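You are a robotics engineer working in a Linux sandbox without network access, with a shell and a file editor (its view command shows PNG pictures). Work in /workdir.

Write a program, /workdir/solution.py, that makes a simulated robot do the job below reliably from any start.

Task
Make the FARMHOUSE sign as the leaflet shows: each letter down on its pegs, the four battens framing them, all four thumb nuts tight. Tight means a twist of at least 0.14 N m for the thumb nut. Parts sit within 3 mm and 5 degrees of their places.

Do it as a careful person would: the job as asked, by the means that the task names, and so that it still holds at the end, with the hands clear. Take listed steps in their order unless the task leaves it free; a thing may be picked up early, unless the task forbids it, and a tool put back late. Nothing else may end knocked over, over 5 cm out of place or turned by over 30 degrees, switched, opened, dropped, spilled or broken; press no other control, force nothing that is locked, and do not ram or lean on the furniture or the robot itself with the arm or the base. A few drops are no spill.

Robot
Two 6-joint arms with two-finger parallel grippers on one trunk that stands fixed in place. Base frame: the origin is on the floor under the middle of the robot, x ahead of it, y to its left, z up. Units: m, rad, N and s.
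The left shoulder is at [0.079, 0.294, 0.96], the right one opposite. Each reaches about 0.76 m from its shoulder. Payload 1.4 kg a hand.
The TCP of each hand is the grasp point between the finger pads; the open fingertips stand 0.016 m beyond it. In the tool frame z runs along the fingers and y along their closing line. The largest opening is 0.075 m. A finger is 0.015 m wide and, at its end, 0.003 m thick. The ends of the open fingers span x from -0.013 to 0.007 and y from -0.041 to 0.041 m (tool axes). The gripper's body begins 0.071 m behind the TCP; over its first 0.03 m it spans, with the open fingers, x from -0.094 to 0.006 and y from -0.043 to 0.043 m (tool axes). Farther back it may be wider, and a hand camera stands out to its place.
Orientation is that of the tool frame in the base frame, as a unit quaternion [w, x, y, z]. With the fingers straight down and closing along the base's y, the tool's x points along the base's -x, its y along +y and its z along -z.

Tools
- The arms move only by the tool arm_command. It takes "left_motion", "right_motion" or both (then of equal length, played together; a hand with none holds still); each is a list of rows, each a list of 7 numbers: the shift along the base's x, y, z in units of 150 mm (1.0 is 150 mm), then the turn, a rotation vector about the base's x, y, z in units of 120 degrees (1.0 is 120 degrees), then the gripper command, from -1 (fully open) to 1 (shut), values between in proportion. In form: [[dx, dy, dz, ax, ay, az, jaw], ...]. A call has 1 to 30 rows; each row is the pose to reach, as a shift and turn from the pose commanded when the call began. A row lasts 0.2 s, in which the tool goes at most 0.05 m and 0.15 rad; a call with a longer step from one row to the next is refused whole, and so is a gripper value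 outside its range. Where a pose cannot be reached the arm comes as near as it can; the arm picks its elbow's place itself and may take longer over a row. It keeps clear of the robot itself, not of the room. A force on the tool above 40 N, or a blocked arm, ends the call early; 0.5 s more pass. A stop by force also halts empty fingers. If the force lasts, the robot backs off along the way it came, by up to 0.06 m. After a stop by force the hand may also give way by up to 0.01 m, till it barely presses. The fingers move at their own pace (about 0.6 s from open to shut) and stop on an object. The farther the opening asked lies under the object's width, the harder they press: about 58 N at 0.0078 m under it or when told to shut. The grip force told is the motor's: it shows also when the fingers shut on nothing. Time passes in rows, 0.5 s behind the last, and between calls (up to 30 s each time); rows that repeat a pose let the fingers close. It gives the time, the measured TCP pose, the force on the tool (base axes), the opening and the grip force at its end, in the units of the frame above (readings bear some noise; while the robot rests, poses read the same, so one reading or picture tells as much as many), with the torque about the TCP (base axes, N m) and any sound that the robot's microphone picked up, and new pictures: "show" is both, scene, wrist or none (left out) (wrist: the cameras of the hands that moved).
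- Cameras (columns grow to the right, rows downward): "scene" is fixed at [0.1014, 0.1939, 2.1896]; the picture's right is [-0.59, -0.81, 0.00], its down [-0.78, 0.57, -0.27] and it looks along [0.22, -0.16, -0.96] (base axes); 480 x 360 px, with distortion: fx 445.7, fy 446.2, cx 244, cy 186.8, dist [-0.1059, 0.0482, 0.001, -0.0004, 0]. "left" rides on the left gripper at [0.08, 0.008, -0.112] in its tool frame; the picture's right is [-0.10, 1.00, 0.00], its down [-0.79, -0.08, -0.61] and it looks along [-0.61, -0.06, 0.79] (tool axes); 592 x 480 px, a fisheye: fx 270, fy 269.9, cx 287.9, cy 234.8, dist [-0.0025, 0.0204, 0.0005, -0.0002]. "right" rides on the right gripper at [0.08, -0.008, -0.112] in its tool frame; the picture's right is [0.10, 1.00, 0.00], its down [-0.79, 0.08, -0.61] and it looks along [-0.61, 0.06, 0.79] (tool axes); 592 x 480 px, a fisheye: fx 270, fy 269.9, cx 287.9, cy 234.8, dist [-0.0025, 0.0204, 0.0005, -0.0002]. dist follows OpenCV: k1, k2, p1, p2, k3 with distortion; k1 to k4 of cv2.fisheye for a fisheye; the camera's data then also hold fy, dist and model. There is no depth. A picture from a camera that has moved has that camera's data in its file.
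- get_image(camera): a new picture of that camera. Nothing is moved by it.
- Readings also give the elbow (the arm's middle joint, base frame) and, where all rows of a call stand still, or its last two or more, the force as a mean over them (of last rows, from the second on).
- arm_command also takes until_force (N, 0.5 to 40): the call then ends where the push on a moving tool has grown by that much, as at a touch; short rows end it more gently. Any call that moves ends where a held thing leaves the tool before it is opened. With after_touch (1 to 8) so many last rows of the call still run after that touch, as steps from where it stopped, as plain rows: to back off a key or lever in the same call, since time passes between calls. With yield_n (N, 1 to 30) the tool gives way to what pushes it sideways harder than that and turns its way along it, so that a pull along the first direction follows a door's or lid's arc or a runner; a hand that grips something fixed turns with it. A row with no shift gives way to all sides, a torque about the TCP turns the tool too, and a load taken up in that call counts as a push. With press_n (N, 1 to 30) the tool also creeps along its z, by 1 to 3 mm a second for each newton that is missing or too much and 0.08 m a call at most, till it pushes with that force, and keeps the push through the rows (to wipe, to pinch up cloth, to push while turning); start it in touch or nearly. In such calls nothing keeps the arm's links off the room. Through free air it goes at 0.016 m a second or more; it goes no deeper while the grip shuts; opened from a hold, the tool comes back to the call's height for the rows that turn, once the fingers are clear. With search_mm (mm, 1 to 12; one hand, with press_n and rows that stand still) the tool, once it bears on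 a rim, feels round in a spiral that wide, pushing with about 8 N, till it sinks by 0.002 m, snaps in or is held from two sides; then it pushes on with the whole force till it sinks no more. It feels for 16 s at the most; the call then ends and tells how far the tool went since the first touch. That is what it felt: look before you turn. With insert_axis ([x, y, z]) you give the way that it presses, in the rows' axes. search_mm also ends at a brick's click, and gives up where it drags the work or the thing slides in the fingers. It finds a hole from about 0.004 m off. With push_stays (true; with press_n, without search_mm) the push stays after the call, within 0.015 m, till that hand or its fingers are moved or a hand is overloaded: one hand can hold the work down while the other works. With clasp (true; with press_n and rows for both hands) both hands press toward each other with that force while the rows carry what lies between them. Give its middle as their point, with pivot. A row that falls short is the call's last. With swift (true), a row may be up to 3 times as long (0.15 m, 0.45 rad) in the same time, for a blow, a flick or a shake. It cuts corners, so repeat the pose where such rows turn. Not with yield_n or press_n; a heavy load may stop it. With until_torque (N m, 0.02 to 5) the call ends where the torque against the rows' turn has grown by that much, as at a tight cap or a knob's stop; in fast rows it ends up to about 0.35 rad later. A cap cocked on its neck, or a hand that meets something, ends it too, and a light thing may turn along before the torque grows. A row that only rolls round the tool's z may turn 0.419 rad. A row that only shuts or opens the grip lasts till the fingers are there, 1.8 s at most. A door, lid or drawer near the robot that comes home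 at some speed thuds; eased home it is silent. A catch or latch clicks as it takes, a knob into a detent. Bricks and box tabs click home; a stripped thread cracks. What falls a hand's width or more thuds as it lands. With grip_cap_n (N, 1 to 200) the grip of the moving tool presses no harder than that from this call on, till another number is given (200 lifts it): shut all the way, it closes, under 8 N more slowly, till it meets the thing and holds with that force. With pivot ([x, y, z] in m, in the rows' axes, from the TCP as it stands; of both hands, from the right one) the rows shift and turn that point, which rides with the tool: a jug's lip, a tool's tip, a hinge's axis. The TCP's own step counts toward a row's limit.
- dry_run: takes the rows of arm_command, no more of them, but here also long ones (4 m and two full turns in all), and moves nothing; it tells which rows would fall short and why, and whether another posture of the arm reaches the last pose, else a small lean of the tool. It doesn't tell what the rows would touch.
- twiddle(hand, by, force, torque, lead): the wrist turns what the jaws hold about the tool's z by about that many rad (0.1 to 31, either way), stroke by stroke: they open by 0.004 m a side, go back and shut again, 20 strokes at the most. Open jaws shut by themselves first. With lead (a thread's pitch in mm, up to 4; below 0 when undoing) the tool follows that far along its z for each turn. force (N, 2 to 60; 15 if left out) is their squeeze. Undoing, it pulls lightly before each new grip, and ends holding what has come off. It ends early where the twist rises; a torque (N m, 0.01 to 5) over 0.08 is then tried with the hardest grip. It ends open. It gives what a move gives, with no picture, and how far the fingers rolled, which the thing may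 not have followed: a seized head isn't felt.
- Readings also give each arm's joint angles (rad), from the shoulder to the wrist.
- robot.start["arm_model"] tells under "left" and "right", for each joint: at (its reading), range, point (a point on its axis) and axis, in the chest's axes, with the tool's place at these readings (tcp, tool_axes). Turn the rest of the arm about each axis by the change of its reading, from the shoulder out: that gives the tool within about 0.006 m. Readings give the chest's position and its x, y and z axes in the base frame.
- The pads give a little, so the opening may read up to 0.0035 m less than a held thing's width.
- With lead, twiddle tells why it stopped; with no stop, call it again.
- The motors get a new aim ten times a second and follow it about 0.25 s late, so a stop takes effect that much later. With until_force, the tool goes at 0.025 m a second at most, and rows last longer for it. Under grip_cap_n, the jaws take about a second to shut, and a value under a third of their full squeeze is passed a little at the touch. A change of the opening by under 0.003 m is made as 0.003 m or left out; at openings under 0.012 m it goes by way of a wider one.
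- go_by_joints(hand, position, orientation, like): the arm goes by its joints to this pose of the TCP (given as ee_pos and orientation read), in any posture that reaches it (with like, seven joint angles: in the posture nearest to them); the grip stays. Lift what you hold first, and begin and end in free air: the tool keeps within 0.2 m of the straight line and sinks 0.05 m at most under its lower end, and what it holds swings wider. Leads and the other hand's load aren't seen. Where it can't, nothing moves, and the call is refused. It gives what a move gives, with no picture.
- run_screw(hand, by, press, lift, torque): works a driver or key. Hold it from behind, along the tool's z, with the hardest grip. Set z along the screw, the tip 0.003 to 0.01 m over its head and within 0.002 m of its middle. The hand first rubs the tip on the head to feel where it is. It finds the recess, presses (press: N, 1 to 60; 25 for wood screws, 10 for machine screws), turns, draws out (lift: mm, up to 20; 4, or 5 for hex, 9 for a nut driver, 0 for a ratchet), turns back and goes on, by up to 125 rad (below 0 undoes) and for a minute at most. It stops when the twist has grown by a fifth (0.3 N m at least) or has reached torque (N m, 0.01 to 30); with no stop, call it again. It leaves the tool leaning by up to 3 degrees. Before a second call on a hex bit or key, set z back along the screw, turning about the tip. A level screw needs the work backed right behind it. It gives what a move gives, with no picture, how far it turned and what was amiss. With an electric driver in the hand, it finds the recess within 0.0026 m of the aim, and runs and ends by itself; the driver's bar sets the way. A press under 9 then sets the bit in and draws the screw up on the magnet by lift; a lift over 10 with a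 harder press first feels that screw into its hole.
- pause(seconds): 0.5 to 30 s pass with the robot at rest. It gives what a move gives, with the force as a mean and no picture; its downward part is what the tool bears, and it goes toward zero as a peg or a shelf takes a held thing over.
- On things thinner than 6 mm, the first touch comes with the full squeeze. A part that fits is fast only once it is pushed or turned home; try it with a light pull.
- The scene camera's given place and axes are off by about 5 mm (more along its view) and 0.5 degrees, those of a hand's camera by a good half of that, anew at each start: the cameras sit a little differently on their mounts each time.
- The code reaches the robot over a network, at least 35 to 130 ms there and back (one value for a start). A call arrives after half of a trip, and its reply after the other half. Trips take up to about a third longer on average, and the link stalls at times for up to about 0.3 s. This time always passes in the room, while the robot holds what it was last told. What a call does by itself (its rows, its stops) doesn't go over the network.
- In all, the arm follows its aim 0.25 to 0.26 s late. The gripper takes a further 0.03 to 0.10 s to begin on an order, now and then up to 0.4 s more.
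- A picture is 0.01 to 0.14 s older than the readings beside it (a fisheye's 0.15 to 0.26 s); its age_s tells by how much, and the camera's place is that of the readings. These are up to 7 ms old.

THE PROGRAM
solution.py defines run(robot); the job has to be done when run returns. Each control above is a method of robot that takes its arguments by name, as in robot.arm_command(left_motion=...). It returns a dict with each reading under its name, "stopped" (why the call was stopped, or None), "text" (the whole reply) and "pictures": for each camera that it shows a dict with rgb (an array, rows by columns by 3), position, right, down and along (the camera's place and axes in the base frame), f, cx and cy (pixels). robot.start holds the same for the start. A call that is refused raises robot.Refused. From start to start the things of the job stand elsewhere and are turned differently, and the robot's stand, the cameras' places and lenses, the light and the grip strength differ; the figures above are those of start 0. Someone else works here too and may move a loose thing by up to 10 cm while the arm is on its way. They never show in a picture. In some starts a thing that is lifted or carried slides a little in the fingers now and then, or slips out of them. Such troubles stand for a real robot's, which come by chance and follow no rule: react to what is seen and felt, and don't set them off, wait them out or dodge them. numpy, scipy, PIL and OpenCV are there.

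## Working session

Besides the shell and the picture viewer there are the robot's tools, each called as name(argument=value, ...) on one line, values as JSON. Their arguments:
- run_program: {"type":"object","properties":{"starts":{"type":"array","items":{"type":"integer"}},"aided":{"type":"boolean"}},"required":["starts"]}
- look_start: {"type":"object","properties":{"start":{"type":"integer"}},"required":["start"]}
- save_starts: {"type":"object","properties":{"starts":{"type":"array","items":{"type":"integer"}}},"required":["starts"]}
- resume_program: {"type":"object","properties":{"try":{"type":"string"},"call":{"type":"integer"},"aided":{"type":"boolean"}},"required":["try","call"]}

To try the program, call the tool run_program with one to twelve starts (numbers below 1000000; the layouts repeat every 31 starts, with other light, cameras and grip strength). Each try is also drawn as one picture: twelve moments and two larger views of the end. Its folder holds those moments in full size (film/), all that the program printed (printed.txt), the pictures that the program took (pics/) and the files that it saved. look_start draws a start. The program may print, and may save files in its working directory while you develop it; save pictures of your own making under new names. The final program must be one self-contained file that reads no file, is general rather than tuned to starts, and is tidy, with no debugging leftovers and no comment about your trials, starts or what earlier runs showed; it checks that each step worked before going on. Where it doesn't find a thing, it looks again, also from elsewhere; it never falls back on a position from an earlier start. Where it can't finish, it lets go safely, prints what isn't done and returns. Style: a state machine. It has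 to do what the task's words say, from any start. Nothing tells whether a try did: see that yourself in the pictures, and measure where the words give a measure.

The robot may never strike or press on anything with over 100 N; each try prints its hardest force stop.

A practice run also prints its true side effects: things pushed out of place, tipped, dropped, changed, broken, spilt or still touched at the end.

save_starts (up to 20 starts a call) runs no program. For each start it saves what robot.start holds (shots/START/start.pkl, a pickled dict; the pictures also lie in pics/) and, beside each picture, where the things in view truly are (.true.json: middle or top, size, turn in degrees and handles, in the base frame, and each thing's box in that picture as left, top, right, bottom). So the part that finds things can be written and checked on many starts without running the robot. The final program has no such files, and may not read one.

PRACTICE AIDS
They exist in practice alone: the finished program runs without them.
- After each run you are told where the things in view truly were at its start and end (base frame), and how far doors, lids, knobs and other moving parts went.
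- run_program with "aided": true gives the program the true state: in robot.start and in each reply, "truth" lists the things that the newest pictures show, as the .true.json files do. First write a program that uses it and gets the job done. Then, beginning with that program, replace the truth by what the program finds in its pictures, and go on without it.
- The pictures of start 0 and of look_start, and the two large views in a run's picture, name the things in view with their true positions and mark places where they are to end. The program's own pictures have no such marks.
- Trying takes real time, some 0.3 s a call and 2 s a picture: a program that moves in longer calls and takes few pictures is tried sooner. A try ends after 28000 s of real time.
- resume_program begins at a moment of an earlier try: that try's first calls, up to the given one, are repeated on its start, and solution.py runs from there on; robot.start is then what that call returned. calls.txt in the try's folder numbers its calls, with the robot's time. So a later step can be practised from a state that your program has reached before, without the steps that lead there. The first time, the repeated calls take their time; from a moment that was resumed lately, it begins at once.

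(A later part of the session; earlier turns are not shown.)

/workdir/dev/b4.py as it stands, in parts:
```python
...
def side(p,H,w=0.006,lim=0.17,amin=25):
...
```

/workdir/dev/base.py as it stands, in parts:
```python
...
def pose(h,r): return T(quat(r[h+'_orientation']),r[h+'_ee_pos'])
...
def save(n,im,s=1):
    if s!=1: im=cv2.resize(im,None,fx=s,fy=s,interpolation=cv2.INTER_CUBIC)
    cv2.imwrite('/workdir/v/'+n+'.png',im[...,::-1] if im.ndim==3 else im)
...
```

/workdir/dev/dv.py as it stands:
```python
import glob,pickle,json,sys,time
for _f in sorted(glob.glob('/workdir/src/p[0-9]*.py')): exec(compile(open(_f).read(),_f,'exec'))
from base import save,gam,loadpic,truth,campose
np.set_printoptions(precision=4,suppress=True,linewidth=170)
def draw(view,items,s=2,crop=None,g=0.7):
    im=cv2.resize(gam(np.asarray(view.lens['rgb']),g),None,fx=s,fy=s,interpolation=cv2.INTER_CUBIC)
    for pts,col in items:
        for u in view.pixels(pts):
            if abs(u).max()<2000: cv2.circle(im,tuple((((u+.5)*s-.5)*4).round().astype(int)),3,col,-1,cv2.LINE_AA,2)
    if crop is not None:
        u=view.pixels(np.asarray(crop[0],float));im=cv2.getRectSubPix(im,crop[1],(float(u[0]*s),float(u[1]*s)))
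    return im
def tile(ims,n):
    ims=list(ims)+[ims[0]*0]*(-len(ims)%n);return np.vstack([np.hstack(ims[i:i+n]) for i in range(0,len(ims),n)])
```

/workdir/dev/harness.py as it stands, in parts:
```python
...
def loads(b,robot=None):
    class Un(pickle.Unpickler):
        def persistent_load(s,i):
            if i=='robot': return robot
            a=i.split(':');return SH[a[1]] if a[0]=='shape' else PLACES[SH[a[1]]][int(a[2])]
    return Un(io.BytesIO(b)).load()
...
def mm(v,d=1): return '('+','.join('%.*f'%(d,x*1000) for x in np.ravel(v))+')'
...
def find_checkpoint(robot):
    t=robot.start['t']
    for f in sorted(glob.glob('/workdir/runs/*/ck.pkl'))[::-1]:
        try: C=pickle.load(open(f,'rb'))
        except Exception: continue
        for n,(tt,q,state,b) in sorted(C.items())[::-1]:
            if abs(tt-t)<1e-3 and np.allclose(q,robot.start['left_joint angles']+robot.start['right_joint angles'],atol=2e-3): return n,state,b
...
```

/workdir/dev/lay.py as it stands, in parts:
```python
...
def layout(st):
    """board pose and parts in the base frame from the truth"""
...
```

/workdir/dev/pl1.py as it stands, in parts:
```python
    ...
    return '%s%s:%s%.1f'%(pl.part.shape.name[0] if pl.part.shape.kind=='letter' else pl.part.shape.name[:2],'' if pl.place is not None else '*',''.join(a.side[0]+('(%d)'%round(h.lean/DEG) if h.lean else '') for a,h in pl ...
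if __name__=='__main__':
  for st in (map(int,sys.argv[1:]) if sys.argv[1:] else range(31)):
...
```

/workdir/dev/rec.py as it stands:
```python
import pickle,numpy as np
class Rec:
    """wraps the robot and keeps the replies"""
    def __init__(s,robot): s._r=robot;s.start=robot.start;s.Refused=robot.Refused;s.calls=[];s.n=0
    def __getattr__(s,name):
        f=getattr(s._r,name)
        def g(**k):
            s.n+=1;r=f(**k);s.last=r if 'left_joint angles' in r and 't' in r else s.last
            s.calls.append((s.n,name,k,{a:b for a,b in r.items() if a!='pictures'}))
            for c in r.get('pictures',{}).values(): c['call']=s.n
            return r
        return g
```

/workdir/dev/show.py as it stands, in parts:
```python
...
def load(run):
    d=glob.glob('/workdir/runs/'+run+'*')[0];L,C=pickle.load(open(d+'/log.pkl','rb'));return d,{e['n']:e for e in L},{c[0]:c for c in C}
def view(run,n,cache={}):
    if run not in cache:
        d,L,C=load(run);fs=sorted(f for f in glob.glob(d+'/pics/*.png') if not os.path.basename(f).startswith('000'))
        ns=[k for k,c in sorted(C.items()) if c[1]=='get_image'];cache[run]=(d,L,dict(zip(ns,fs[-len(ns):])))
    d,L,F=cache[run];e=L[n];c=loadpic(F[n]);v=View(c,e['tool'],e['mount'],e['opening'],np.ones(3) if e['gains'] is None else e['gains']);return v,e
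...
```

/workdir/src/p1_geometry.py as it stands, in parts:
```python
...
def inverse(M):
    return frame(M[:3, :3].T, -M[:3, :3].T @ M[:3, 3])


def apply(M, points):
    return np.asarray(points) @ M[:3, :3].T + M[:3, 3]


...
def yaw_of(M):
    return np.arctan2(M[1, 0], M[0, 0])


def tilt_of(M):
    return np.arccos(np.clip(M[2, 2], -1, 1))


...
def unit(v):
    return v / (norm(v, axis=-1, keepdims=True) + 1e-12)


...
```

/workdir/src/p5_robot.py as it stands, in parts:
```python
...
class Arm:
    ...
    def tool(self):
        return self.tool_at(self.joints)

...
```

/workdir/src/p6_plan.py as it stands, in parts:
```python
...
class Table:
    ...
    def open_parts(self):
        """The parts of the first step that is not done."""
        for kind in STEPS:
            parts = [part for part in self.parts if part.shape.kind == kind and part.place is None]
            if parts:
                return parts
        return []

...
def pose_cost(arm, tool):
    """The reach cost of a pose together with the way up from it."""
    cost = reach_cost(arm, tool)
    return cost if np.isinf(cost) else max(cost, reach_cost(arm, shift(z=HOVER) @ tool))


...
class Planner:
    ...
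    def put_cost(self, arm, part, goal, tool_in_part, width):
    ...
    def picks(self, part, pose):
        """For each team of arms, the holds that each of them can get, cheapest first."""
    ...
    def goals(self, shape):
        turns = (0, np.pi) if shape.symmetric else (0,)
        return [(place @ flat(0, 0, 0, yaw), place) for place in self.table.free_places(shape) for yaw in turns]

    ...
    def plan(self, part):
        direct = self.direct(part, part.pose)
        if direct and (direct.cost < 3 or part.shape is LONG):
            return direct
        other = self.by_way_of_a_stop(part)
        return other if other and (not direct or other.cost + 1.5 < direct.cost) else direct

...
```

```bash
cd /workdir; for f in runs/021*/trace.txt; do echo $f; grep -h "TRIAL\|!!" $f | cut -c7-230; done
```

```text
runs/021_start0/trace.txt
lette l p10 F 3.5 (-0.2,-0.5) (-0.7,-0.3) -> (1.7,0.1,-5.7) => (-10.6,-10.6) IN
lette l p10 F 3.5 (-1.2,0.8) (-1.0,0.7) -> (0.5,0.3,-2.4) (-0.2,1.2,-8.0) => (-11.1,-11.0) IN
lette l p10 F 3.5 (0.1,-1.5) (-0.2,-1.4) -> (-0.1,-1.3,-0.3) (-0.1,0.6,-6.4) => (-10.8,-11.1) IN
lette l p9 F 5 (-0.0,0.6) (-0.2,0.7) -> (1.2,-0.0,-8.6) => (-11.3,-11.3) IN
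lette l p9 F 5 (-1.4,-1.0) (-1.3,-1.1) -> (-2.9,-0.2,-0.5) (-2.9,-0.2,-0.5) (-0.8,-0.6,-0.0) (0.0,1.1,-9.0) => (-11.1,-11.2) IN
lette l p9 F 5 (2.2,-1.3) (2.0,-1.2) -> (1.9,-1.1,-0.3) (1.5,-0.8,-0.8) (2.8,-1.9,-0.8) (1.5,-0.5,-8.3) => (-11.2,-11.3) IN
t the short batten does not show where it should be 115
runs/021_start17/trace.txt
t the O does not show where it should be 55
runs/021_start3/trace.txt
lette r p8 F 3.5 (0.8,-1.0) (1.1,-1.0) -> (0.3,-0.3,-0.3) (0.3,-0.4,-0.3) (-0.4,0.4,-4.8) => (-10.2,-10.3) IN
lette r p8 F 3.5 (-0.9,-0.5) (-0.9,-0.5) -> (-1.6,-0.5,-6.2) => (-10.7,-10.7) IN
lette r p8 F 3.5 (-0.2,-1.1) (-0.1,-1.1) -> (-1.4,-0.4,-1.9) (-0.4,0.9,-5.9) => (-12.0,-12.1) IN
lette r p8 F 5 (-0.5,0.0) (-0.5,0.0) -> (-0.8,-0.9,-9.5) => (-11.9,-12.1) IN
lette r p8 F 5 (-1.4,-0.6) (-1.4,-0.6) -> (-0.2,0.2,-9.5) => (-12.9,-13.1) IN
lette r p8 F 5 (1.3,-0.9) (1.6,-0.9) -> (1.2,-0.7,-0.4) (1.5,-1.7,-1.2) (2.1,-1.3,-1.2) (3.5,-0.3,-1.2) (0.2,-4.4,-10.5) => (-11.6,-12.3) IN
short l p10 F 3.5 (-0.1,-1.1) (-0.3,-1.1) -> (-0.4,-2.1,-3.8) => (-8.9,-9.5) IN
short l p10 F 3.5 (-1.1,0.4) (-1.6,0.4) -> (-1.1,0.4,0.5) (-0.8,0.7,0.5) (-0.8,1.5,-0.3) (-2.0,1.7,-0.3) (-0.9,2.3,0.1) => (0.3,-0.6) OUT
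short l p11 F 3.5 (0.3,-2.7) (0.4,-2.7) -> (-0.2,-1.0,-5.3) => (-10.9,-11.7) IN
short l p10 F 5 (0.3,-0.9) (0.5,-0.9) -> (0.7,-0.8,-6.0) => (-11.0,-10.8) IN
short l p10 F 5 (-0.4,0.2) (-0.1,0.2) -> (-1.1,-1.2,-7.4) => (-11.3,-11.9) IN
short l p10 F 5 (3.0,-1.1) (3.0,-1.1) -> (2.5,-0.6,-0.5) (4.0,-1.3,-0.5) (2.4,-1.4,-0.9) (4.0,-1.5,-0.9) (1.1,-0.7,-0.9) => (-0.6,-1.2) OUT
short l p10 F 3.5 (-0.1,0.8) (0.0,0.8) -> (-1.3,-0.9,-5.6) => (-12.5,-12.6) IN
short l p10 F 3.5 (-0.9,-2.8) (-1.0,-2.8) -> (-0.1,-0.7,-3.6) (-0.8,-1.6,-7.3) => (-11.9,-12.4) IN
short l p10 F 3.5 (2.1,1.5) (2.2,1.5) -> (2.9,1.8,-0.6) (2.6,1.9,-0.6) (3.4,1.8,-0.6) (2.7,1.9,-0.6) (2.8,2.4,-0.6) => (-0.7,-1.1) OUT
short l p11 F 5 (0.2,0.4) (0.1,0.4) -> (-1.6,-0.7,-8.2) => (-12.4,-12.4) IN
short l p10 F 5 (0.6,-2.3) (0.5,-2.4) -> (-0.2,-1.4,-8.7) => (-12.8,-13.6) IN
short l p10 F 5 (1.3,2.4) (0.3,2.4) -> (0.1,2.9,0.7) (0.1,2.9,0.7) (0.1,2.9,0.1) (0.3,2.9,0.1) (0.7,2.9,0.1) => (-0.4,0.3) OUT
t the short batten does not show where it should be 234
the short batten does not show where it should be
runs/021_start5/trace.txt
lette l p8 F 3.5 (-1.0,-1.3) (-1.3,-1.2) -> (-1.1,-2.2,-1.1) (-1.0,-1.8,-1.5) (1.2,-1.5,-9.6) => (-11.4,-11.3) IN
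lette l p8 F 3.5 (-1.6,0.8) (-1.7,0.8) -> (-1.4,0.9,-0.9) (-3.0,1.3,-0.9) (-1.8,4.2,-1.8) (-3.2,7.0,-1.2) (2.5,7.0,-1.0) => (-1.9,-1.4) OUT
lette l p8 F 3.5 (0.7,-2.2) (0.8,-2.3) -> (1.4,-1.8,-1.5) (1.4,-1.8,-1.5) (1.7,-0.4,-7.7) => (-10.0,-10.2) IN
lette l p8 F 5 (-0.5,-1.2) (-0.7,-1.2) -> (-0.2,-0.2,-10.2) => (-12.3,-12.1) IN
lette l p9 F 5 (-1.7,0.3) (-1.5,0.3) -> (-0.7,-0.5,-2.1) (-0.5,0.3,-1.7) (1.3,0.7,-11.5) => (-12.7,-13.0) IN
lette l p8 F 5 (1.0,-0.9) (0.9,-0.9) -> (1.8,0.0,-10.6) => (-12.1,-12.3) IN
short r p10 F 3.5 (-1.1,1.3) (-1.0,1.3) -> (-0.9,0.9,-0.1) (-0.4,1.0,-0.1) (-0.2,1.0,-0.1) (0.3,0.7,-0.5) (2.2,0.9,0.0) => (-0.3,-0.7) OUT
short r p10 F 3.5 (-0.9,1.4) (-0.4,1.4) -> (-2.4,1.7,-0.5) (-0.6,2.5,0.0) (-1.7,2.4,0.0) (-0.6,2.0,-0.6) (0.8,2.6,-0.1) => (-0.4,-0.5) OUT
short r p8 F 3.5 (-0.3,-3.8) (0.4,-3.8) -> (0.5,-3.1,2.7) (0.6,-1.2,-2.8) (0.8,-1.5,-9.6) => (-9.3,-10.0) IN
short r p8 F 5 (2.3,0.8) (1.9,0.8) -> (1.4,1.4,2.0) (1.8,2.0,2.5) (2.1,2.4,2.1) (1.8,5.3,0.9) (3.2,5.3,0.9) => (0.2,2.0) OUT
short r p10 F 5 (-1.9,-0.7) (-1.8,-0.7) -> (-3.7,-1.1,-0.3) (-1.2,-0.4,-0.3) (-2.2,0.1,-0.3) (0.2,1.7,-0.3) (-0.3,1.5,-0.8) => (-0.4,0.3) OUT
short r p9 F 5 (2.7,-2.7) (2.8,-2.7) -> (2.6,-3.0,1.0) (2.6,-2.7,1.0) (2.5,-0.6,0.5) (2.8,-1.0,0.3) (3.7,-0.3,0.8) => (-0.1,0.6) OUT
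short r p9 F 3.5 (0.2,1.3) (0.7,1.3) -> (0.6,1.6,0.2) (-0.5,2.1,0.2) (1.1,3.6,0.1) (-0.3,2.9,-0.5) (1.6,3.0,-0.5) => (-0.0,1.5) OUT
short r p9 F 3.5 (0.4,0.1) (-0.2,0.0) -> (0.6,-1.0,-8.2) => (-9.7,-9.9) IN
short r p9 F 3.5 (2.3,1.9) (1.6,1.9) -> (2.8,1.8,-0.9) (1.4,1.7,-0.9) (2.9,1.8,-0.9) (3.0,1.9,-0.4) (3.5,1.9,-0.4) => (-0.9,-1.4) OUT
short r p9 F 5 (-0.3,0.1) (-0.7,0.1) -> (0.9,-1.8,-11.1) => (-11.6,-12.4) IN
short r p9 F 5 (1.1,-0.8) (1.2,-0.8) -> (0.7,-1.3,-11.1) => (-11.2,-11.9) IN
short r p8 F 5 (0.4,3.6) (0.4,3.6) -> (1.5,4.6,1.5) (2.0,5.0,1.0) (0.2,7.6,0.9) (2.4,7.5,0.5) (1.6,7.5,0.5) => (0.3,3.5) OUT
t the short batten does not show where it should be 258
the short batten does not show where it should be
```

```bash
cd /workdir; grep -A2 "^check" runs/019*/trace.txt | grep "short" | cut -c1-120; grep -B8 "TRIAL short" runs/021_start5/trace.txt | head -24 | cut -c1-150
```

```text
runs/019_start0/trace.txt-    fit short batten 0.94/148 (-1.4,0.7,-0.6) (-1.5,0.7,-0.2) tilt0.3
runs/019_start0/trace.txt-    fit short batten 0.93/145 (1.1,-0.0,1.0) (0.9,-0.0,0.4) tilt0.3
runs/019_start17/trace.txt-    fit short batten 0.91/133 (-0.7,1.6,-1.1) (-0.7,1.6,-0.2) tilt0.6
runs/019_start17/trace.txt-    fit short batten 0.90/141 (0.4,0.9,-0.4) (0.6,0.9,0.0) tilt0.5
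runs/019_start2/trace.txt-    fit short batten 0.93/142 (-0.7,0.7,-0.6) (-0.5,0.7,-0.1) tilt0.4
runs/019_start2/trace.txt-    fit short batten 0.92/143 (0.4,0.4,0.1) (0.4,0.4,0.2) tilt0.8
runs/019_start3/trace.txt-    fit short batten 0.95/144 (1.1,0.4,-0.1) (0.9,0.4,-0.4) tilt0.7
runs/019_start3/trace.txt-    fit short batten 0.90/140 (-0.0,1.3,-0.0) (-0.1,1.3,0.3) tilt0.3
runs/019_start5/trace.txt-    fit short batten 0.91/142 (-1.1,1.3,-1.0) (-1.3,1.3,-0.5) tilt0.3
runs/019_start5/trace.txt-    fit short batten 0.93/140 (1.2,1.5,-1.0) (1.4,1.5,-1.8) tilt0.6
runs/019_start8/trace.txt-    fit short batten 0.90/140 (0.1,-0.5,2.4) (0.2,-0.5,1.3) tilt0.6
runs/019_start8/trace.txt-    fit short batten 0.90/122 (0.1,-0.9,-0.3) (0.2,-0.7,-5.2) tilt2.4
runs/019_start8/trace.txt-    fit short batten 0.94/147 (0.3,0.2,0.8) (-0.2,0.2,2.4) tilt0.8
grip 126 t223 rt532 
carry 128 t226 rt541 
  see 129 r 0.00/0 (-0.0,0.0,-0.0) o18.8
    fit short batten 0.96/100 (-0.3,0.1,-0.4) (-0.1,0.2,0.2) tilt0.8
  see 131 r 0.95/622 (0.0,-0.4,-0.1) o18.8
    fit short batten 0.99/103 (0.1,-0.4,1.1) (-0.2,-0.4,0.6) tilt0.5
  see 133 r 0.94/581 (0.5,-0.5,0.1) o18.8
    fit short batten 0.99/103 (0.1,-0.1,0.1) (0.2,-0.1,0.1) tilt0.7
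TRIAL short r p10 F 3.5 (-1.1,1.3) (-1.0,1.3) -> (-0.9,0.9,-0.1) (-0.4,1.0,-0.1) (-0.2,1.0,-0.1) (0.3,0.7,-0.5) (2.2,0.9,0.0) => (-0.3,-0.7) OUT
  see 141 r 0.92/615 (0.3,-0.6,-0.1) o18.8
    fit short batten 0.98/102 (0.1,-0.0,0.0) (-0.3,-0.0,-0.5) tilt1.2
  see 143 r 0.96/596 (-0.2,0.6,0.2) o18.8
    fit short batten 1.00/104 (0.0,0.0,-0.0) (0.1,0.0,0.4) tilt0.3
TRIAL short r p10 F 3.5 (-0.9,1.4) (-0.4,1.4) -> (-2.4,1.7,-0.5) (-0.6,2.5,0.0) (-1.7,2.4,0.0) (-0.6,2.0,-0.6) (0.8,2.6,-0.1) => (-0.4,-0.5) OUT
  see 151 r 0.94/615 (0.2,-1.3,-0.0) o18.8
    fit short batten 0.99/103 (0.1,-0.0,0.4) (0.3,-0.0,1.8) tilt0.2
  see 153 r 0.94/603 (-0.1,0.2,-0.2) o18.8
    fit short batten 0.99/103 (-0.0,-0.1,0.2) (0.0,-0.1,0.3) tilt0.5
  see 155 r 0.95/604 (-0.3,-0.3,0.3) o18.8
    fit short batten 0.95/100 (0.1,0.1,-0.0) (0.6,0.1,1.5) tilt0.9
TRIAL short r p8 F 3.5 (-0.3,-3.8) (0.4,-3.8) -> (0.5,-3.1,2.7) (0.6,-1.2,-2.8) (0.8,-1.5,-9.6) => (-9.3,-10.0) IN
  see 161 r 0.92/641 (-0.2,0.1,0.3) o18.8
    fit short batten 0.98/104 (-0.0,-0.1,0.0) (-0.5,-0.1,-0.7) tilt1.3
  see 163 r 0.95/582 (-0.2,1.1,0.5) o18.8
```

```bash
cd /workdir/dev; python3 show.py s=2 size=None cols=1 021_start5 143; cp ../v/o.png ../v/o1.png;  python3 show.py s=2 size=None cols=1 dots=0 021_start5 143
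```

```text
(no output)
```

View /workdir/v/o1.png

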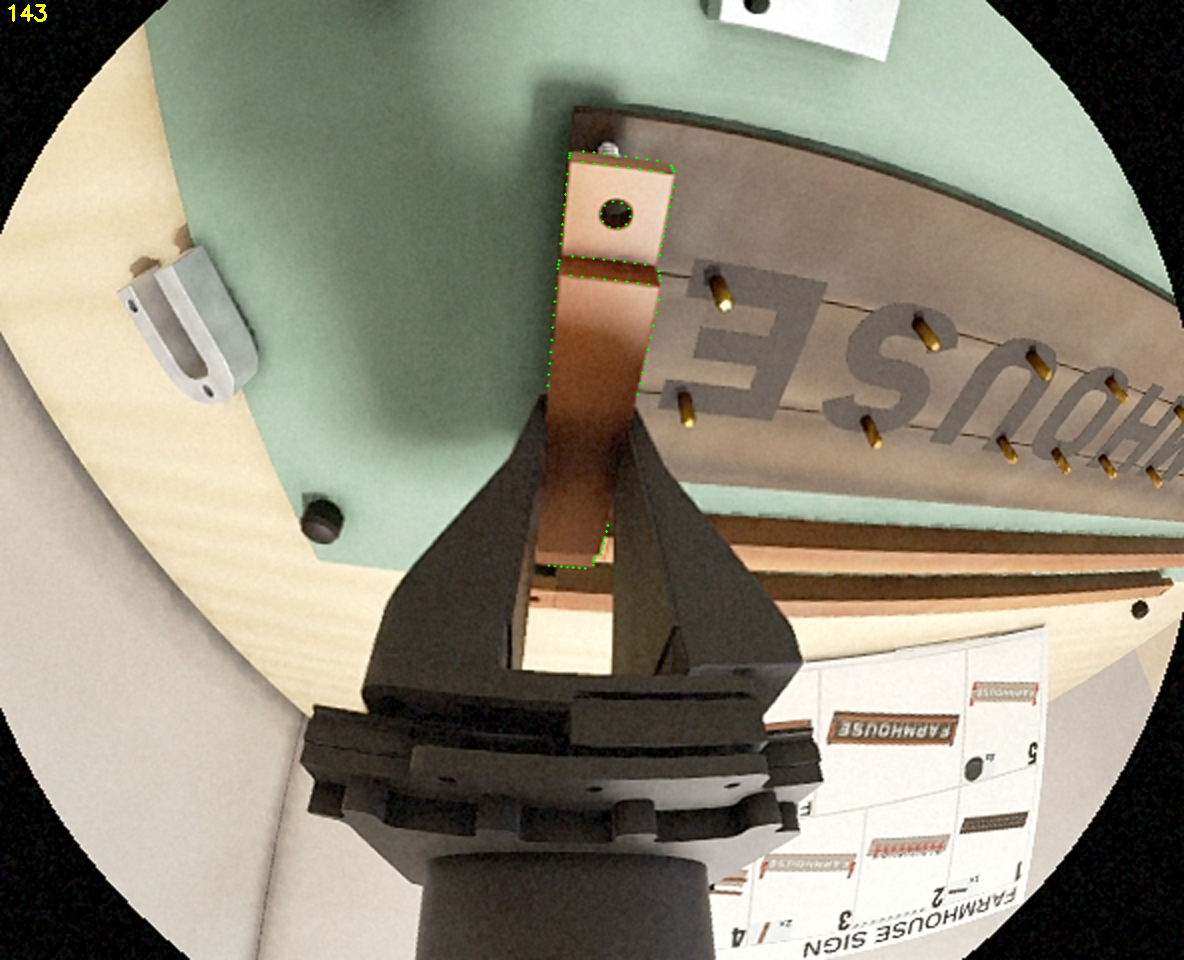

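```bash
cd /workdir; awk '/^approach 482/,/^finish/' runs/019_start0/trace.txt | grep -v "^  see" | awk '/^    fit/{printf "%s %s | ", $4,$5; next}{print ""; printf "%s  ", $0}' | cut -c1-420
```

```text
approach 482 t646 rt1322 long batten  cost0.7 at(-8,107,-2) yaw-0 tilt1 left w20 o36 p10 l0 right w20 o36 p10 l0  1.00/151 (-2.9,-2.2,4.5) | 1.00/156 (-2.1,1.0,-0.6) | 0.99/146 (-0.5,0.4,-0.3) | 1.00/142 (0.3,0.4,0.1) | 
grip 490 t658 rt1340   
carry 492 t662 rt1350   0.94/65 (0.1,0.3,0.5) | 0.96/74 (-0.6,0.3,-0.0) | 
align 496 t668 rt1363   1.00/71 (-0.8,-0.9,44.5) | 1.00/79 (0.7,-0.5,45.9) | 0.95/63 (0.8,-0.3,22.1) | 1.00/78 (2.3,0.5,22.5) | 0.94/68 (-0.9,0.9,23.1) | 0.99/79 (1.0,0.3,22.6) | 
insert 504 t672 rt1379   
    move 505 (0.3,-0.2,0.8) F[0.4, -0.8, 3.8] (0.1,0.8,1.7) F[0.4, -1.5, 7.0]  
seat 505 t676 rt1386   
    move 506 (-0.0,0.8,10.7) F[-5.6, 1.6, 13.1] (-0.6,1.0,11.0) F[-5.0, -0.9, 15.5]  
retry 506 t678 rt1396   
align 507 t680 rt1400   0.99/69 (-1.0,-0.2,25.2) | 0.99/78 (0.4,-1.1,25.7) | 0.99/70 (-0.4,-0.4,21.6) | 0.99/78 (0.3,-0.7,22.1) | 
insert 512 t682 rt1409   
    move 513 (-1.0,-0.7,-0.3) F[0.6, -1.1, 3.4] (0.4,1.2,0.5) F[1.2, 0.6, 3.7]  
seat 513 t685 rt1418   
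    move 514 (-0.3,-0.7,8.5) F[-0.4, 0.2, 14.1] (-0.0,0.2,2.9) F[-0.3, -1.2, 12.0]  
retry 514 t688 rt1426   
align 515 t690 rt1433   0.99/68 (0.4,-1.1,28.3) | 1.00/81 (1.8,-0.8,25.6) | 0.99/69 (0.1,-1.8,21.4) | 0.99/77 (1.4,-3.2,21.7) | 0.99/69 (-0.7,-1.4,22.1) | 0.99/78 (0.6,-1.3,22.1) | 
insert 523 t693 rt1448   
    move 524 (-0.5,0.7,1.2) F[0.4, -0.4, 3.1] (-0.6,2.6,0.4) F[0.5, -0.7, 3.1]  
seat 524 t697 rt1456   
    move 525 (-0.5,0.4,10.4) F[0.2, 0.7, 17.3] (-0.2,1.6,3.7) F[0.0, 0.8, 13.6]  
retry 525 t699 rt1467   
align 526 t702 rt1475   1.00/70 (0.4,-1.6,26.9) | 0.99/79 (1.6,-1.5,25.8) | 0.99/70 (0.5,1.1,21.9) | 0.99/77 (1.8,1.9,22.2) | 0.94/67 (-0.8,0.4,21.7) | 0.99/76 (0.4,-0.5,21.1) | 
insert 534 t705 rt1492   
    move 535 (-0.2,-0.3,1.0) F[0.6, -0.7, 3.8] (-0.6,-0.1,0.2) F[-0.9, -2.0, 4.2]  
seat 535 t708 rt1502   
    move 536 (-0.5,-0.1,9.5) F[0.5, 1.1, 15.8] (-0.6,-0.5,2.2) F[0.4, 0.6, 12.0]  
retry 536 t711 rt1514   
align 537 t713 rt1523   0.97/68 (1.4,-0.3,26.8) | 1.00/78 (2.5,1.4,26.4) | 0.99/68 (-0.9,-1.7,21.7) | 1.00/77 (0.3,-1.0,21.4) | 1.00/70 (-1.9,-0.9,21.4) | 1.00/78 (-0.7,-1.0,22.0) | 
insert 545 t717 rt1537   
    move 546 (0.1,0.3,0.5) F[0.8, -1.3, 5.1] (0.2,1.6,0.4) F[0.3, -2.2, 4.0]  
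seat 546 t720 rt1546   
    move 547 (-0.7,-0.8,9.6) F[1.9, 1.2, 15.6] (-0.6,0.4,2.8) F[-0.3, 0.7, 14.1]  
retry 547 t722 rt1556   
align 548 t725 rt1566   0.97/68 (1.0,-0.2,27.6) | 1.00/79 (2.3,0.1,26.4) | 0.97/68 (0.6,-1.5,21.2) | 1.00/78 (1.7,-1.7,21.5) | 0.97/68 (-0.7,-1.0,22.7) | 1.00/77 (0.9,-2.5,22.1) | 0.99/69 (-0.6,-0.4,23.2) | 0.99/78 (0.9,-0.6,22.8) | 
insert 559 t730 rt1590   
    move 560 (0.0,0.1,-0.3) F[1.2, -1.1, 2.9] (0.0,0.5,-1.1) F[0.5, 0.9, 3.3]  
seat 560 t733 rt1597   
    move 561 (0.1,-0.7,1.4) F[-1.7, 0.5, 10.8] (0.1,0.9,2.4) F[-1.5, -0.5, 12.2]  
release 561 t736 rt1604   
check 564 t740 rt1614   1.00/112 (-0.0,-0.7,0.5) | 0.92/127 (-0.6,-0.4,-0.3) | 
choose 566 t740 rt1618   
finish 566 t740 rt1618   
```

```bash
cd /workdir/dev; cat > j1.py <<'E'
from dv import *
from harness import loads,mm
def job(run,n=None):
    d=glob.glob('/workdir/runs/'+run+'*')[0];C=pickle.load(open(d+'/ck.pkl','rb'));n=n or max(C);return loads(C[n][3])
if __name__=='__main__':
  for r in('019_start0','019_start2','019_start8','019_start3','019_start5'):
    j=job(r);print(r)
    for p in j.table.open_parts():
        print(' ',p.shape.name,p.pose is not None and (mm(p.pose[:3,3]),yaw_of(p.pose)/DEG,tilt_of(p.pose)/DEG),p.failures)
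        if p.pose is None: continue
        pk=list(j.planner.picks(p,p.pose));print('   picks',[[(a.side[0],len(o),round(o[0][0],1),round(o[0][1].lean/DEG)) for a,o in x.items()] for x in pk])
        for x in pk[:1]:
            for goal,pl in j.planner.goals(p.shape):
                print('   put',mm(goal[:3,3]),[(a.side[0],min(j.planner.put_cost(a,p,goal,h.tool,h.width) for c,h in o),min(pose_cost(a,goal@h.tool) for c,h in o)) for a,o in x.items()])
    print('  nuts',[mm(p.pose[:3,3],0) for p in j.table.parts if p.shape is NUT and p.pose is not None])
E
python3 j1.py
```

```text
019_start0
  long batten ('(11.5,157.8,-6.5)', np.float64(-0.18839009894304123), np.float64(0.49479257023645146)) 0
   picks []
  nuts ['(452,51,-4)', '(156,204,-5)', '(-447,175,-6)', '(-352,170,-4)']
019_start2
  long batten ('(-39.9,161.5,-5.2)', np.float64(-2.461850007793929), np.float64(1.5559442667802403)) 0
   picks []
  nuts ['(257,-157,-4)', '(344,245,-6)', '(-377,199,-5)', '(-275,317,-6)']
019_start8
  long batten ('(9.2,157.7,-6.5)', np.float64(0.0568510912628636), np.float64(0.34284234705031064)) 0
   picks []
  nuts ['(332,-22,-3)', '(293,265,-4)', '(-422,26,-4)', '(-299,225,-8)']
019_start3
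  long batten ('(81.9,219.5,-10.9)', np.float64(-0.786501113932122), np.float64(0.778535348232604)) 1
   picks []
  long batten ('(-53.3,161.8,-4.6)', np.float64(1.2608739372785822), np.float64(1.7191001709947007)) 3
   picks []
  nuts ['(412,66,-3)', '(336,121,-3)', '(-354,30,-3)', '(-352,231,-6)']
019_start5
  long batten ('(0.6,175.4,-2.9)', np.float64(-2.220761532496338), np.float64(0.285942337865896)) 5
   picks []
  nuts ['(409,120,-4)', '(329,246,-6)', '(-410,-8,-4)', '(-358,219,-6)']
```

```bash
cd /workdir; grep -h -B6 "Lost the long" runs/019_start[2385]*/trace.txt runs/019_start17/trace.txt | grep "approach\|see\|fit" | cut -c1-150
```

```text
approach 367 t493 rt963 long batten  cost0.1 at(-9,105,2) yaw-1 tilt2 left w20 o36 p10 l0 right w20 o36 p10 l0
  see 370 l 0.85/296 (-1.7,-0.4,1.6) o36.0
    fit long batten 1.00/159 (-2.0,0.4,3.4) tilt0.5
  see 371 r 0.84/326 (0.2,-0.8,-0.3) o36.0
    fit long batten none
    fit short batten 0.90/140 (-0.0,1.3,-0.0) (-0.1,1.3,0.3) tilt0.3
approach 464 t596 rt1140 long batten  cost3.1 at(-74,154,-2) yaw0 tilt1 left w20 o36 p10 l18 right w20 o36 p10 l18
  see 467 l 0.76/105 (-0.4,0.1,0.2) o35.9
    fit long batten none
    fit short batten 0.93/140 (1.2,1.5,-1.0) (1.4,1.5,-1.8) tilt0.6
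approach 541 t697 rt1403 long batten  cost2.5 at(-9,104,2) yaw0 tilt1 left w20 o36 p10 l18 right w20 o36 p10 l18
  see 545 l 0.72/196 (-1.4,-1.4,1.0) o36.0
    fit long batten none
  see 563 r 0.91/247 (-0.5,-1.4,0.8) o36.0
approach 571 t754 rt1472 long batten  cost2.4 at(-10,103,2) yaw1 tilt1 left w20 o36 p10 l18 right w20 o36 p10 l18
  see 574 l 0.73/204 (-1.3,-0.1,1.6) o36.0
    fit long batten none
approach 677 t866 rt1736 long batten  cost11.7 at(9,159,-2) yaw-0 tilt0 left w20 o36 p-0 l30 right w20 o36 p40 l30
  see 680 l 0.69/74 (-0.9,-0.7,-0.3) o36.0
    fit long batten none
    fit short batten 0.94/147 (0.3,0.2,0.8) (-0.2,0.2,2.4) tilt0.8
approach 416 t571 rt1104 long batten  cost3.3 at(-11,111,-5) yaw-0 tilt1 left w20 o36 p40 l0 right w20 o36 p-0 l0
  see 420 l 0.75/541 (-0.4,-0.0,3.6) o36.1
    fit long batten none
  see 436 r 0.81/299 (-0.5,-0.3,-0.6) o36.1
approach 444 t618 rt1157 long batten  cost2.5 at(-9,113,-4) yaw-1 tilt1 left w20 o31 p30 l6 right w20 o31 p-12 l6
  see 448 l 0.86/445 (0.0,0.1,1.5) o31.0
    fit long batten none
approach 586 t793 rt1546 long batten  cost0.7 at(-10,107,35) yaw-0 tilt9 left w20 o36 p10 l0 right w20 o36 p10 l0
  see 589 l 0.85/308 (-1.9,-0.7,1.3) o35.9
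    fit long batten 1.00/162 (-4.0,-2.0,0.2) tilt1.7
  see 590 r 0.87/327 (1.4,-0.0,-1.6) o36.0
    fit long batten none
  see 711 l 0.87/204 (-1.0,-0.2,0.6) o19.4
    fit long batten none
approach 763 t1008 rt2014 long batten  cost0.1 at(-3,-124,7) yaw-0 tilt14 left w20 o36 p10 l0 right w20 o36 p10 l0
  see 766 l 0.81/209 (-0.1,0.3,-0.1) o36.4
    fit long batten 0.93/112 (0.8,4.4,-4.3) tilt1.0
  see 767 r 0.85/251 (1.1,0.4,0.0) o36.5
    fit long batten none
```

```bash
cd /workdir/dev; python3 show.py s=1 size=None cols=3 019_start2 371 019_start3 467 019_start5 545 574 019_start8 420 448
```

```text
(no output)
```

View /workdir/v/o.png

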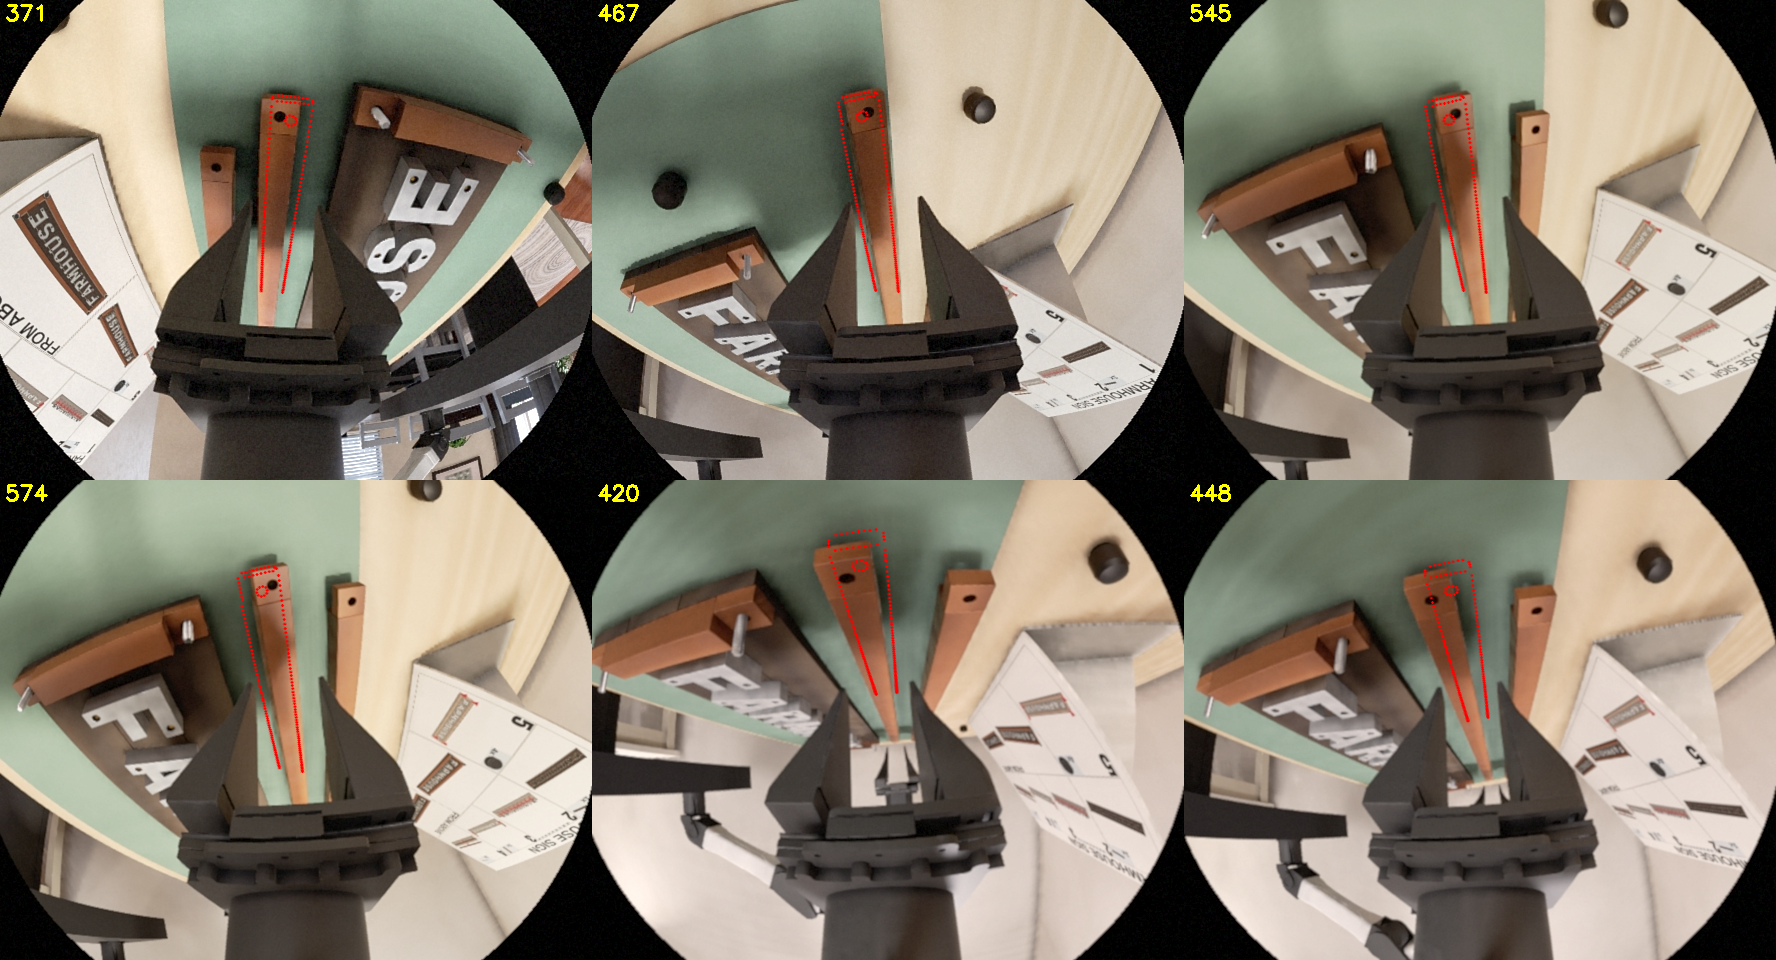

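```bash
cd /workdir; grep -h -B11 "fingers missed the long batten [0-9]" runs/019_start[35]*/trace.txt | cut -c1-150; cd dev; cat > j2.py <<'E'
from j1 import *
from show import load
for r,n in(('019_start3',488),('019_start5',637),('019_start5',662),('019_start5',599)):
    C=pickle.load(open(glob.glob('/workdir/runs/'+r+'*')[0]+'/ck.pkl','rb'));n=min((k for k in C if C[k][2]=='grip'),key=lambda k:abs(k-n));j=job(r,n);d,L,calls=load(r)
    p=j.plan.part;print(r,n,mm(p.pose[:3,3]),[calls[n+1][3][s+'_opening'] for s in SIDES])
    for a,h in j.plan.holds.items():
        T=inverse(p.pose)@a.tool@inverse(inverse(p.pose@h.coming)@j.aims[a])
        s=np.sign(p.pose[0,0])
        tips=lambda T:mm((apply(T,[[0,a.opening/2,.016],[0,-a.opening/2,.016]])+[0,0,.009])[:,1:]*[s,1])
        print('  ',a.side,'lean %.0f'%(h.lean/DEG),'want',tips(h.coming),'got',tips(T),'J3 %.0f'%(a.q[2]/DEG))
E
python3 j2.py; python3 - <<'E'
from lay import *
for st in range(31):
    B,T=layout(st);print(st,'%.3f'%B[0,3],[(t['centre'][0],round(t['centre'][1]-B[1,3],2),t['centre'][2],t['yaw'],t['tilt']) for t in T if t['name']=='long batten'])
E
```

```text
vet 472 t617 rt1160 
approach 480 t617 rt1163 long batten  cost7.4 at(81,215,-8) yaw-1 tilt1 left w20 o36 p20 l30 right w20 o36 p-0 l30
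  see 483 l 0.87/13 (-0.1,0.1,-0.1) o35.9
    fit long batten 0.99/161 (1.4,2.1,-3.8) tilt0.8
  see 484 r 0.00/0 (0.0,0.0,-0.0) o35.9
    fit long batten 0.96/156 (-1.4,3.1,-2.4) tilt0.0
  see 486 l 0.00/0 (0.0,-0.0,-0.0) o35.9
    fit long batten 0.95/164 (2.8,1.4,-0.5) tilt1.1
  see 487 r 0.00/0 (0.0,0.0,-0.0) o35.9
    fit long batten 0.98/153 (-1.4,1.3,0.1) tilt0.8
grip 488 t629 rt1179 
!! Trouble the fingers missed the long batten 489
--
vet 619 t821 rt1603 
approach 627 t821 rt1606 long batten  cost8.2 at(11,157,-0) yaw-0 tilt3 left w20 o36 p10 l24 right w20 o36 p30 l24
  see 630 l 0.74/111 (0.4,-1.4,-0.5) o36.2
    fit long batten 0.92/158 (-0.9,-0.7,-2.1) tilt0.3
  see 631 r 0.85/124 (-0.2,-0.7,1.2) o36.2
    fit long batten 0.95/156 (-1.6,0.7,-1.4) tilt5.2
  see 633 l 0.58/66 (0.4,-0.7,-0.1) o36.2
    fit long batten 0.98/158 (0.4,0.4,-0.6) tilt0.2
  see 634 r 0.77/73 (-0.1,-1.2,0.4) o36.2
    fit long batten 0.93/144 (0.4,-0.7,0.5) tilt1.2
grip 637 t834 rt1635 
!! Trouble the fingers missed the long batten 638
--
vet 644 t844 rt1668 
approach 652 t844 rt1670 long batten  cost10.9 at(10,157,-2) yaw-0 tilt1 left w20 o36 p10 l30 right w20 o36 p40 l30
  see 655 l 0.68/82 (0.0,-0.0,0.4) o36.2
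    fit long batten 0.99/221 (-0.2,1.2,2.0) tilt0.2
  see 656 r 0.82/155 (-0.1,-0.4,0.8) o36.0
    fit long batten 0.96/151 (-1.0,2.7,0.4) tilt1.6
  see 658 l 0.63/55 (0.0,-0.4,0.6) o36.2
    fit long batten 0.97/194 (0.7,0.3,-0.6) tilt0.3
  see 659 r 0.79/97 (-0.6,0.1,0.8) o36.0
    fit long batten 1.00/149 (-0.7,-0.4,-0.4) tilt0.5
grip 662 t857 rt1702 
!! Trouble the fingers missed the long batten 663
019_start3 488 (81.9,219.5,-10.9) [0.0, 0.0]
   left lean 30 want (18.4,21.5,-12.7,3.5) got (18.9,23.8,-12.2,5.9) J3 -51
   right lean 30 want (-12.6,4.3,18.6,22.3) got (-11.8,5.8,19.3,23.8) J3 -33
019_start5 637 (10.0,157.1,-2.2) [0.0203, 0.0]
   left lean 24 want (18.9,20.4,-14.1,5.7) got (18.2,20.5,-14.9,5.8) J3 -37
   right lean 24 want (-14.3,7.8,18.6,22.4) got (-7.4,22.0,25.0,37.7) J3 -51
019_start5 662 (9.4,158.8,-1.5) [0.0, 0.0]
   left lean 30 want (18.6,23.5,-12.7,5.4) got (20.7,25.8,-10.6,7.5) J3 -25
   right lean 30 want (-13.2,8.4,17.8,26.2) got (-4.2,23.7,26.0,42.8) J3 -38
019_start5 601 (-11.0,106.9,-1.8) [0.0194, 0.0194]
   left lean 18 want (18.9,14.2,-15.3,3.1) got (19.4,15.3,-14.8,4.1) J3 -21
   right lean 18 want (-15.4,4.1,18.9,15.3) got (-14.4,5.2,19.8,16.5) J3 -30
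0 0.406 [(0.574, np.float64(-0.0), 0.747, -90.0, 0), (0.524, np.float64(0.02), 0.747, -90.0, 0)]
1 0.465 [(0.624, np.float64(-0.01), 0.747, -90.0, 0), (0.574, np.float64(0.01), 0.747, -90.0, 0)]
2 0.415 [(0.575, np.float64(0.05), 0.747, -93.0, 0), (0.524, np.float64(0.01), 0.747, -90.0, 0)]
3 0.466 [(0.624, np.float64(0.07), 0.747, -90.0, 0), (0.684, np.float64(-0.09), 0.739, 89.0, 0)]
4 0.413 [(0.574, np.float64(-0.0), 0.747, -90.0, 0), (0.524, np.float64(0.02), 0.747, -90.0, 0)]
5 0.513 [(0.674, np.float64(-0.0), 0.747, -90.0, 0), (0.624, np.float64(0.02), 0.747, -90.0, 0)]
6 0.470 [(0.624, np.float64(-0.01), 0.747, -90.0, 0), (0.574, np.float64(0.01), 0.747, -90.0, 0)]
7 0.424 [(0.574, np.float64(-0.01), 0.747, -90.0, 0), (0.524, np.float64(0.01), 0.747, -90.0, 0)]
8 0.470 [(0.624, np.float64(0.0), 0.747, -90.0, 0), (0.574, np.float64(0.02), 0.747, -90.0, 0)]
9 0.507 [(0.674, np.float64(-0.01), 0.747, -90.0, 0), (0.717, np.float64(-0.09), 0.739, -91.0, 0)]
10 0.361 [(0.524, np.float64(-0.03), 0.747, -90.0, 0), (0.474, np.float64(-0.01), 0.747, -90.0, 0)]
11 0.404 [(0.574, np.float64(-0.0), 0.747, -90.0, 0), (0.524, np.float64(0.02), 0.747, -90.0, 0)]
12 0.467 [(0.624, np.float64(0.0), 0.747, -90.0, 0), (0.574, np.float64(0.02), 0.747, -90.0, 0)]
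13 0.457 [(0.624, np.float64(-0.02), 0.747, -90.0, 0), (0.67, np.float64(0.03), 0.739, -91.0, 0)]
14 0.411 [(0.572, np.float64(0.07), 0.747, 91.0, 0), (0.524, np.float64(0.02), 0.747, -90.0, 0)]
15 0.424 [(0.574, np.float64(-0.01), 0.747, -90.0, 0), (0.524, np.float64(0.01), 0.747, -90.0, 0)]
16 0.484 [(0.624, np.float64(-0.0), 0.747, -90.0, 0), (0.574, np.float64(0.02), 0.747, -90.0, 0)]
17 0.470 [(0.624, np.float64(-0.01), 0.747, -90.0, 0), (0.574, np.float64(0.01), 0.747, -90.0, 0)]
18 0.417 [(0.574, np.float64(-0.0), 0.747, -90.0, 0), (0.524, np.float64(0.02), 0.747, -90.0, 0)]
19 0.412 [(0.574, np.float64(-0.0), 0.747, -90.0, 0), (0.524, np.float64(0.02), 0.747, -90.0, 0)]
20 0.461 [(0.624, np.float64(0.0), 0.747, -90.0, 0), (0.574, np.float64(0.02), 0.747, -90.0, 0)]
21 0.420 [(0.574, np.float64(-0.0), 0.747, -90.0, 0), (0.524, np.float64(0.02), 0.747, -90.0, 0)]
22 0.353 [(0.524, np.float64(0.0), 0.747, -90.0, 0), (0.474, np.float64(0.02), 0.747, -90.0, 0)]
23 0.517 [(0.638, np.float64(0.08), 0.747, 91.0, 0), (0.619, np.float64(0.02), 0.747, -89.0, 0)]
24 0.463 [(0.624, np.float64(-0.0), 0.747, -90.0, 0), (0.574, np.float64(0.02), 0.747, -90.0, 0)]
25 0.457 [(0.637, np.float64(-0.02), 0.747, -95.0, 0), (0.574, np.float64(0.02), 0.747, -90.0, 0)]
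26 0.410 [(0.574, np.float64(-0.01), 0.747, -90.0, 0), (0.524, np.float64(0.01), 0.747, -90.0, 0)]
27 0.468 [(0.624, np.float64(-0.0), 0.747, -90.0, 0), (0.574, np.float64(0.02), 0.747, -90.0, 0)]
28 0.423 [(0.574, np.float64(-0.01), 0.747, -90.0, 0), (0.524, np.float64(0.01), 0.747, -90.0, 0)]
29 0.469 [(0.624, np.float64(-0.02), 0.747, -90.0, 0), (0.574, np.float64(0.0), 0.747, -90.0, 0)]
30 0.432 [(0.574, np.float64(-0.01), 0.747, -90.0, 0), (0.524, np.float64(0.01), 0.747, -90.0, 0)]
```

```bash
cd /workdir/dev; python3 - <<'E'
from lay import *
rs=[]
for st in range(31):
    B,T=layout(st);o=[]
    for t in T:
        if 'nut' in t['name']:
            x,y,z=t['centre'];r=np.hypot(x-.06,abs(y)-.3);rs.append(r);o.append('%.3f(%.0f,%.0f%s)'%(r,(B[1,3]-y)*1e3,(x-B[0,3])*1e3,' t%d'%t['tilt'] if t['tilt'] else ''))
    print(st,'%.2f'%B[0,3],*sorted(o)[::-1])
print(np.histogram(rs,[0,.45,.5,.55,.6,.63,.66,.68,.7,.72,.8]))
E
```

```text
0 0.41 0.567(145,217) 0.540(-457,190) 0.526(-362,179)
1 0.46 0.608(362,172) 0.571(-361,162) 0.527(-385,120)
2 0.41 0.702(-271,337) 0.623(344,254) 0.561(-381,206 t180)
3 0.47 0.646(-345,240) 0.533(341,123) 0.438(-349,31)
4 0.41 0.620(-234,248) 0.580(260,225) 0.449(-411,95)
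5 0.51 0.715(319,262) 0.688(-364,231) 0.467(-416,-3)
6 0.47 0.649(276,236) 0.631(-366,221) 0.277(-429,-136)
7 0.42 0.610(293,245) 0.565(-312,201) 0.376(-345,12)
8 0.47 0.700(279,279) 0.660(-305,235) 0.432(-433,22)
9 0.51 0.719(-308,272) 0.556(307,107) 0.407(-353,-40)
10 0.36 0.551(308,237) 0.458(-339,151) 0.255(-424,-46)
11 0.40 0.655(237,311) 0.575(-331,231) 0.543(-455,186)
12 0.47 0.674(-276,257) 0.635(355,210) 0.384(-345,-26)
13 0.46 0.710(300,291) 0.525(-346,111) 0.415(-337,-6)
14 0.41 0.585(-376,233) 0.518(-476,150 t180) 0.438(348,77)
15 0.42 0.646(334,279) 0.508(-356,143) 0.410(-421,36)
16 0.48 0.695(-300,265) 0.569(351,127) 0.326(-397,-98)
17 0.47 0.670(249,260) 0.577(-348,167) 0.533(-473,105 t123)
18 0.42 0.589(266,232) 0.586(-223,218) 0.465(-409,103)
19 0.41 0.628(308,268) 0.600(-345,246) 0.487(-433,133)
20 0.46 0.635(35,211) 0.625(-252,207) 0.432(-424,30)
21 0.42 0.682(251,322) 0.530(-430,162) 0.524(-358,164)
22 0.35 0.603(-339,310) 0.514(214,219) 0.430(-440,126)
23 0.52 0.729(-229,269) 0.672(299,215) 0.484(-426,7)
24 0.46 0.650(301,246) 0.622(-210,205) 0.579(-431,169)
25 0.46 0.631(351,232) 0.614(-300,217 t180) 0.281(-438,-155)
26 0.41 0.652(289,291) 0.610(-198,214) 0.522(-469,171 t180)
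27 0.47 0.671(-34,217) 0.554(331,133) 0.497(-431,87)
28 0.42 0.667(-343,298) 0.561(195,197) 0.483(-428,120)
29 0.47 0.633(159,214) 0.627(-322,218) 0.587(-444,166)
30 0.43 0.592(-72,182) 0.582(165,190) 0.471(-415,80)
(array([15,  8, 13, 20, 11, 12,  5,  4,  4,  1]), array([0.  , 0.45, 0.5 , 0.55, 0.6 , 0.63, 0.66, 0.68, 0.7 , 0.72, 0.8 ]))
```

```bash
cd /workdir/dev; cat > n1.py <<'E'
from j1 import *
from show import load,view
ims=[]
for r,u in(('019_start2',(-377,199)),('019_start17',(-473,105)),('019_start17',(-348,167)),('019_start0',(452,51))):
    d,L,C=load(r);j=job(r);p=min((p for p in j.table.parts if p.shape is NUT and p.pose is not None),key=lambda p:norm(p.pose[:2,3]*1e3-u));P=p.pose[:3,3];c=[]
    for n,e in L.items():
        cam=e['tool']@e['mount'];q=apply(inverse(cam),P)
        if q[2]>0.6*norm(q) and q[1]<0.1*q[2]+abs(q[0])*.5: c.append((norm(q),n))
    c.sort();sel=[]
    for dd,n in c:
        if all(abs(n-m)>6 for m in sel): sel.append(n)
    for n in (sel+sel*5)[:5]:
        v,e=view(r,n);im=draw(v,[],5,(P,(300,300)),.55);cv2.putText(im,'%s %d %.0f'%(r[9:],n,np.arccos(unit(v.eye-P)[2])/DEG),(5,20),0,.6,(255,0,0),2);ims.append(im)
save('o',tile(ims,5))
E
python3 n1.py
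```

```text
(no output)
```

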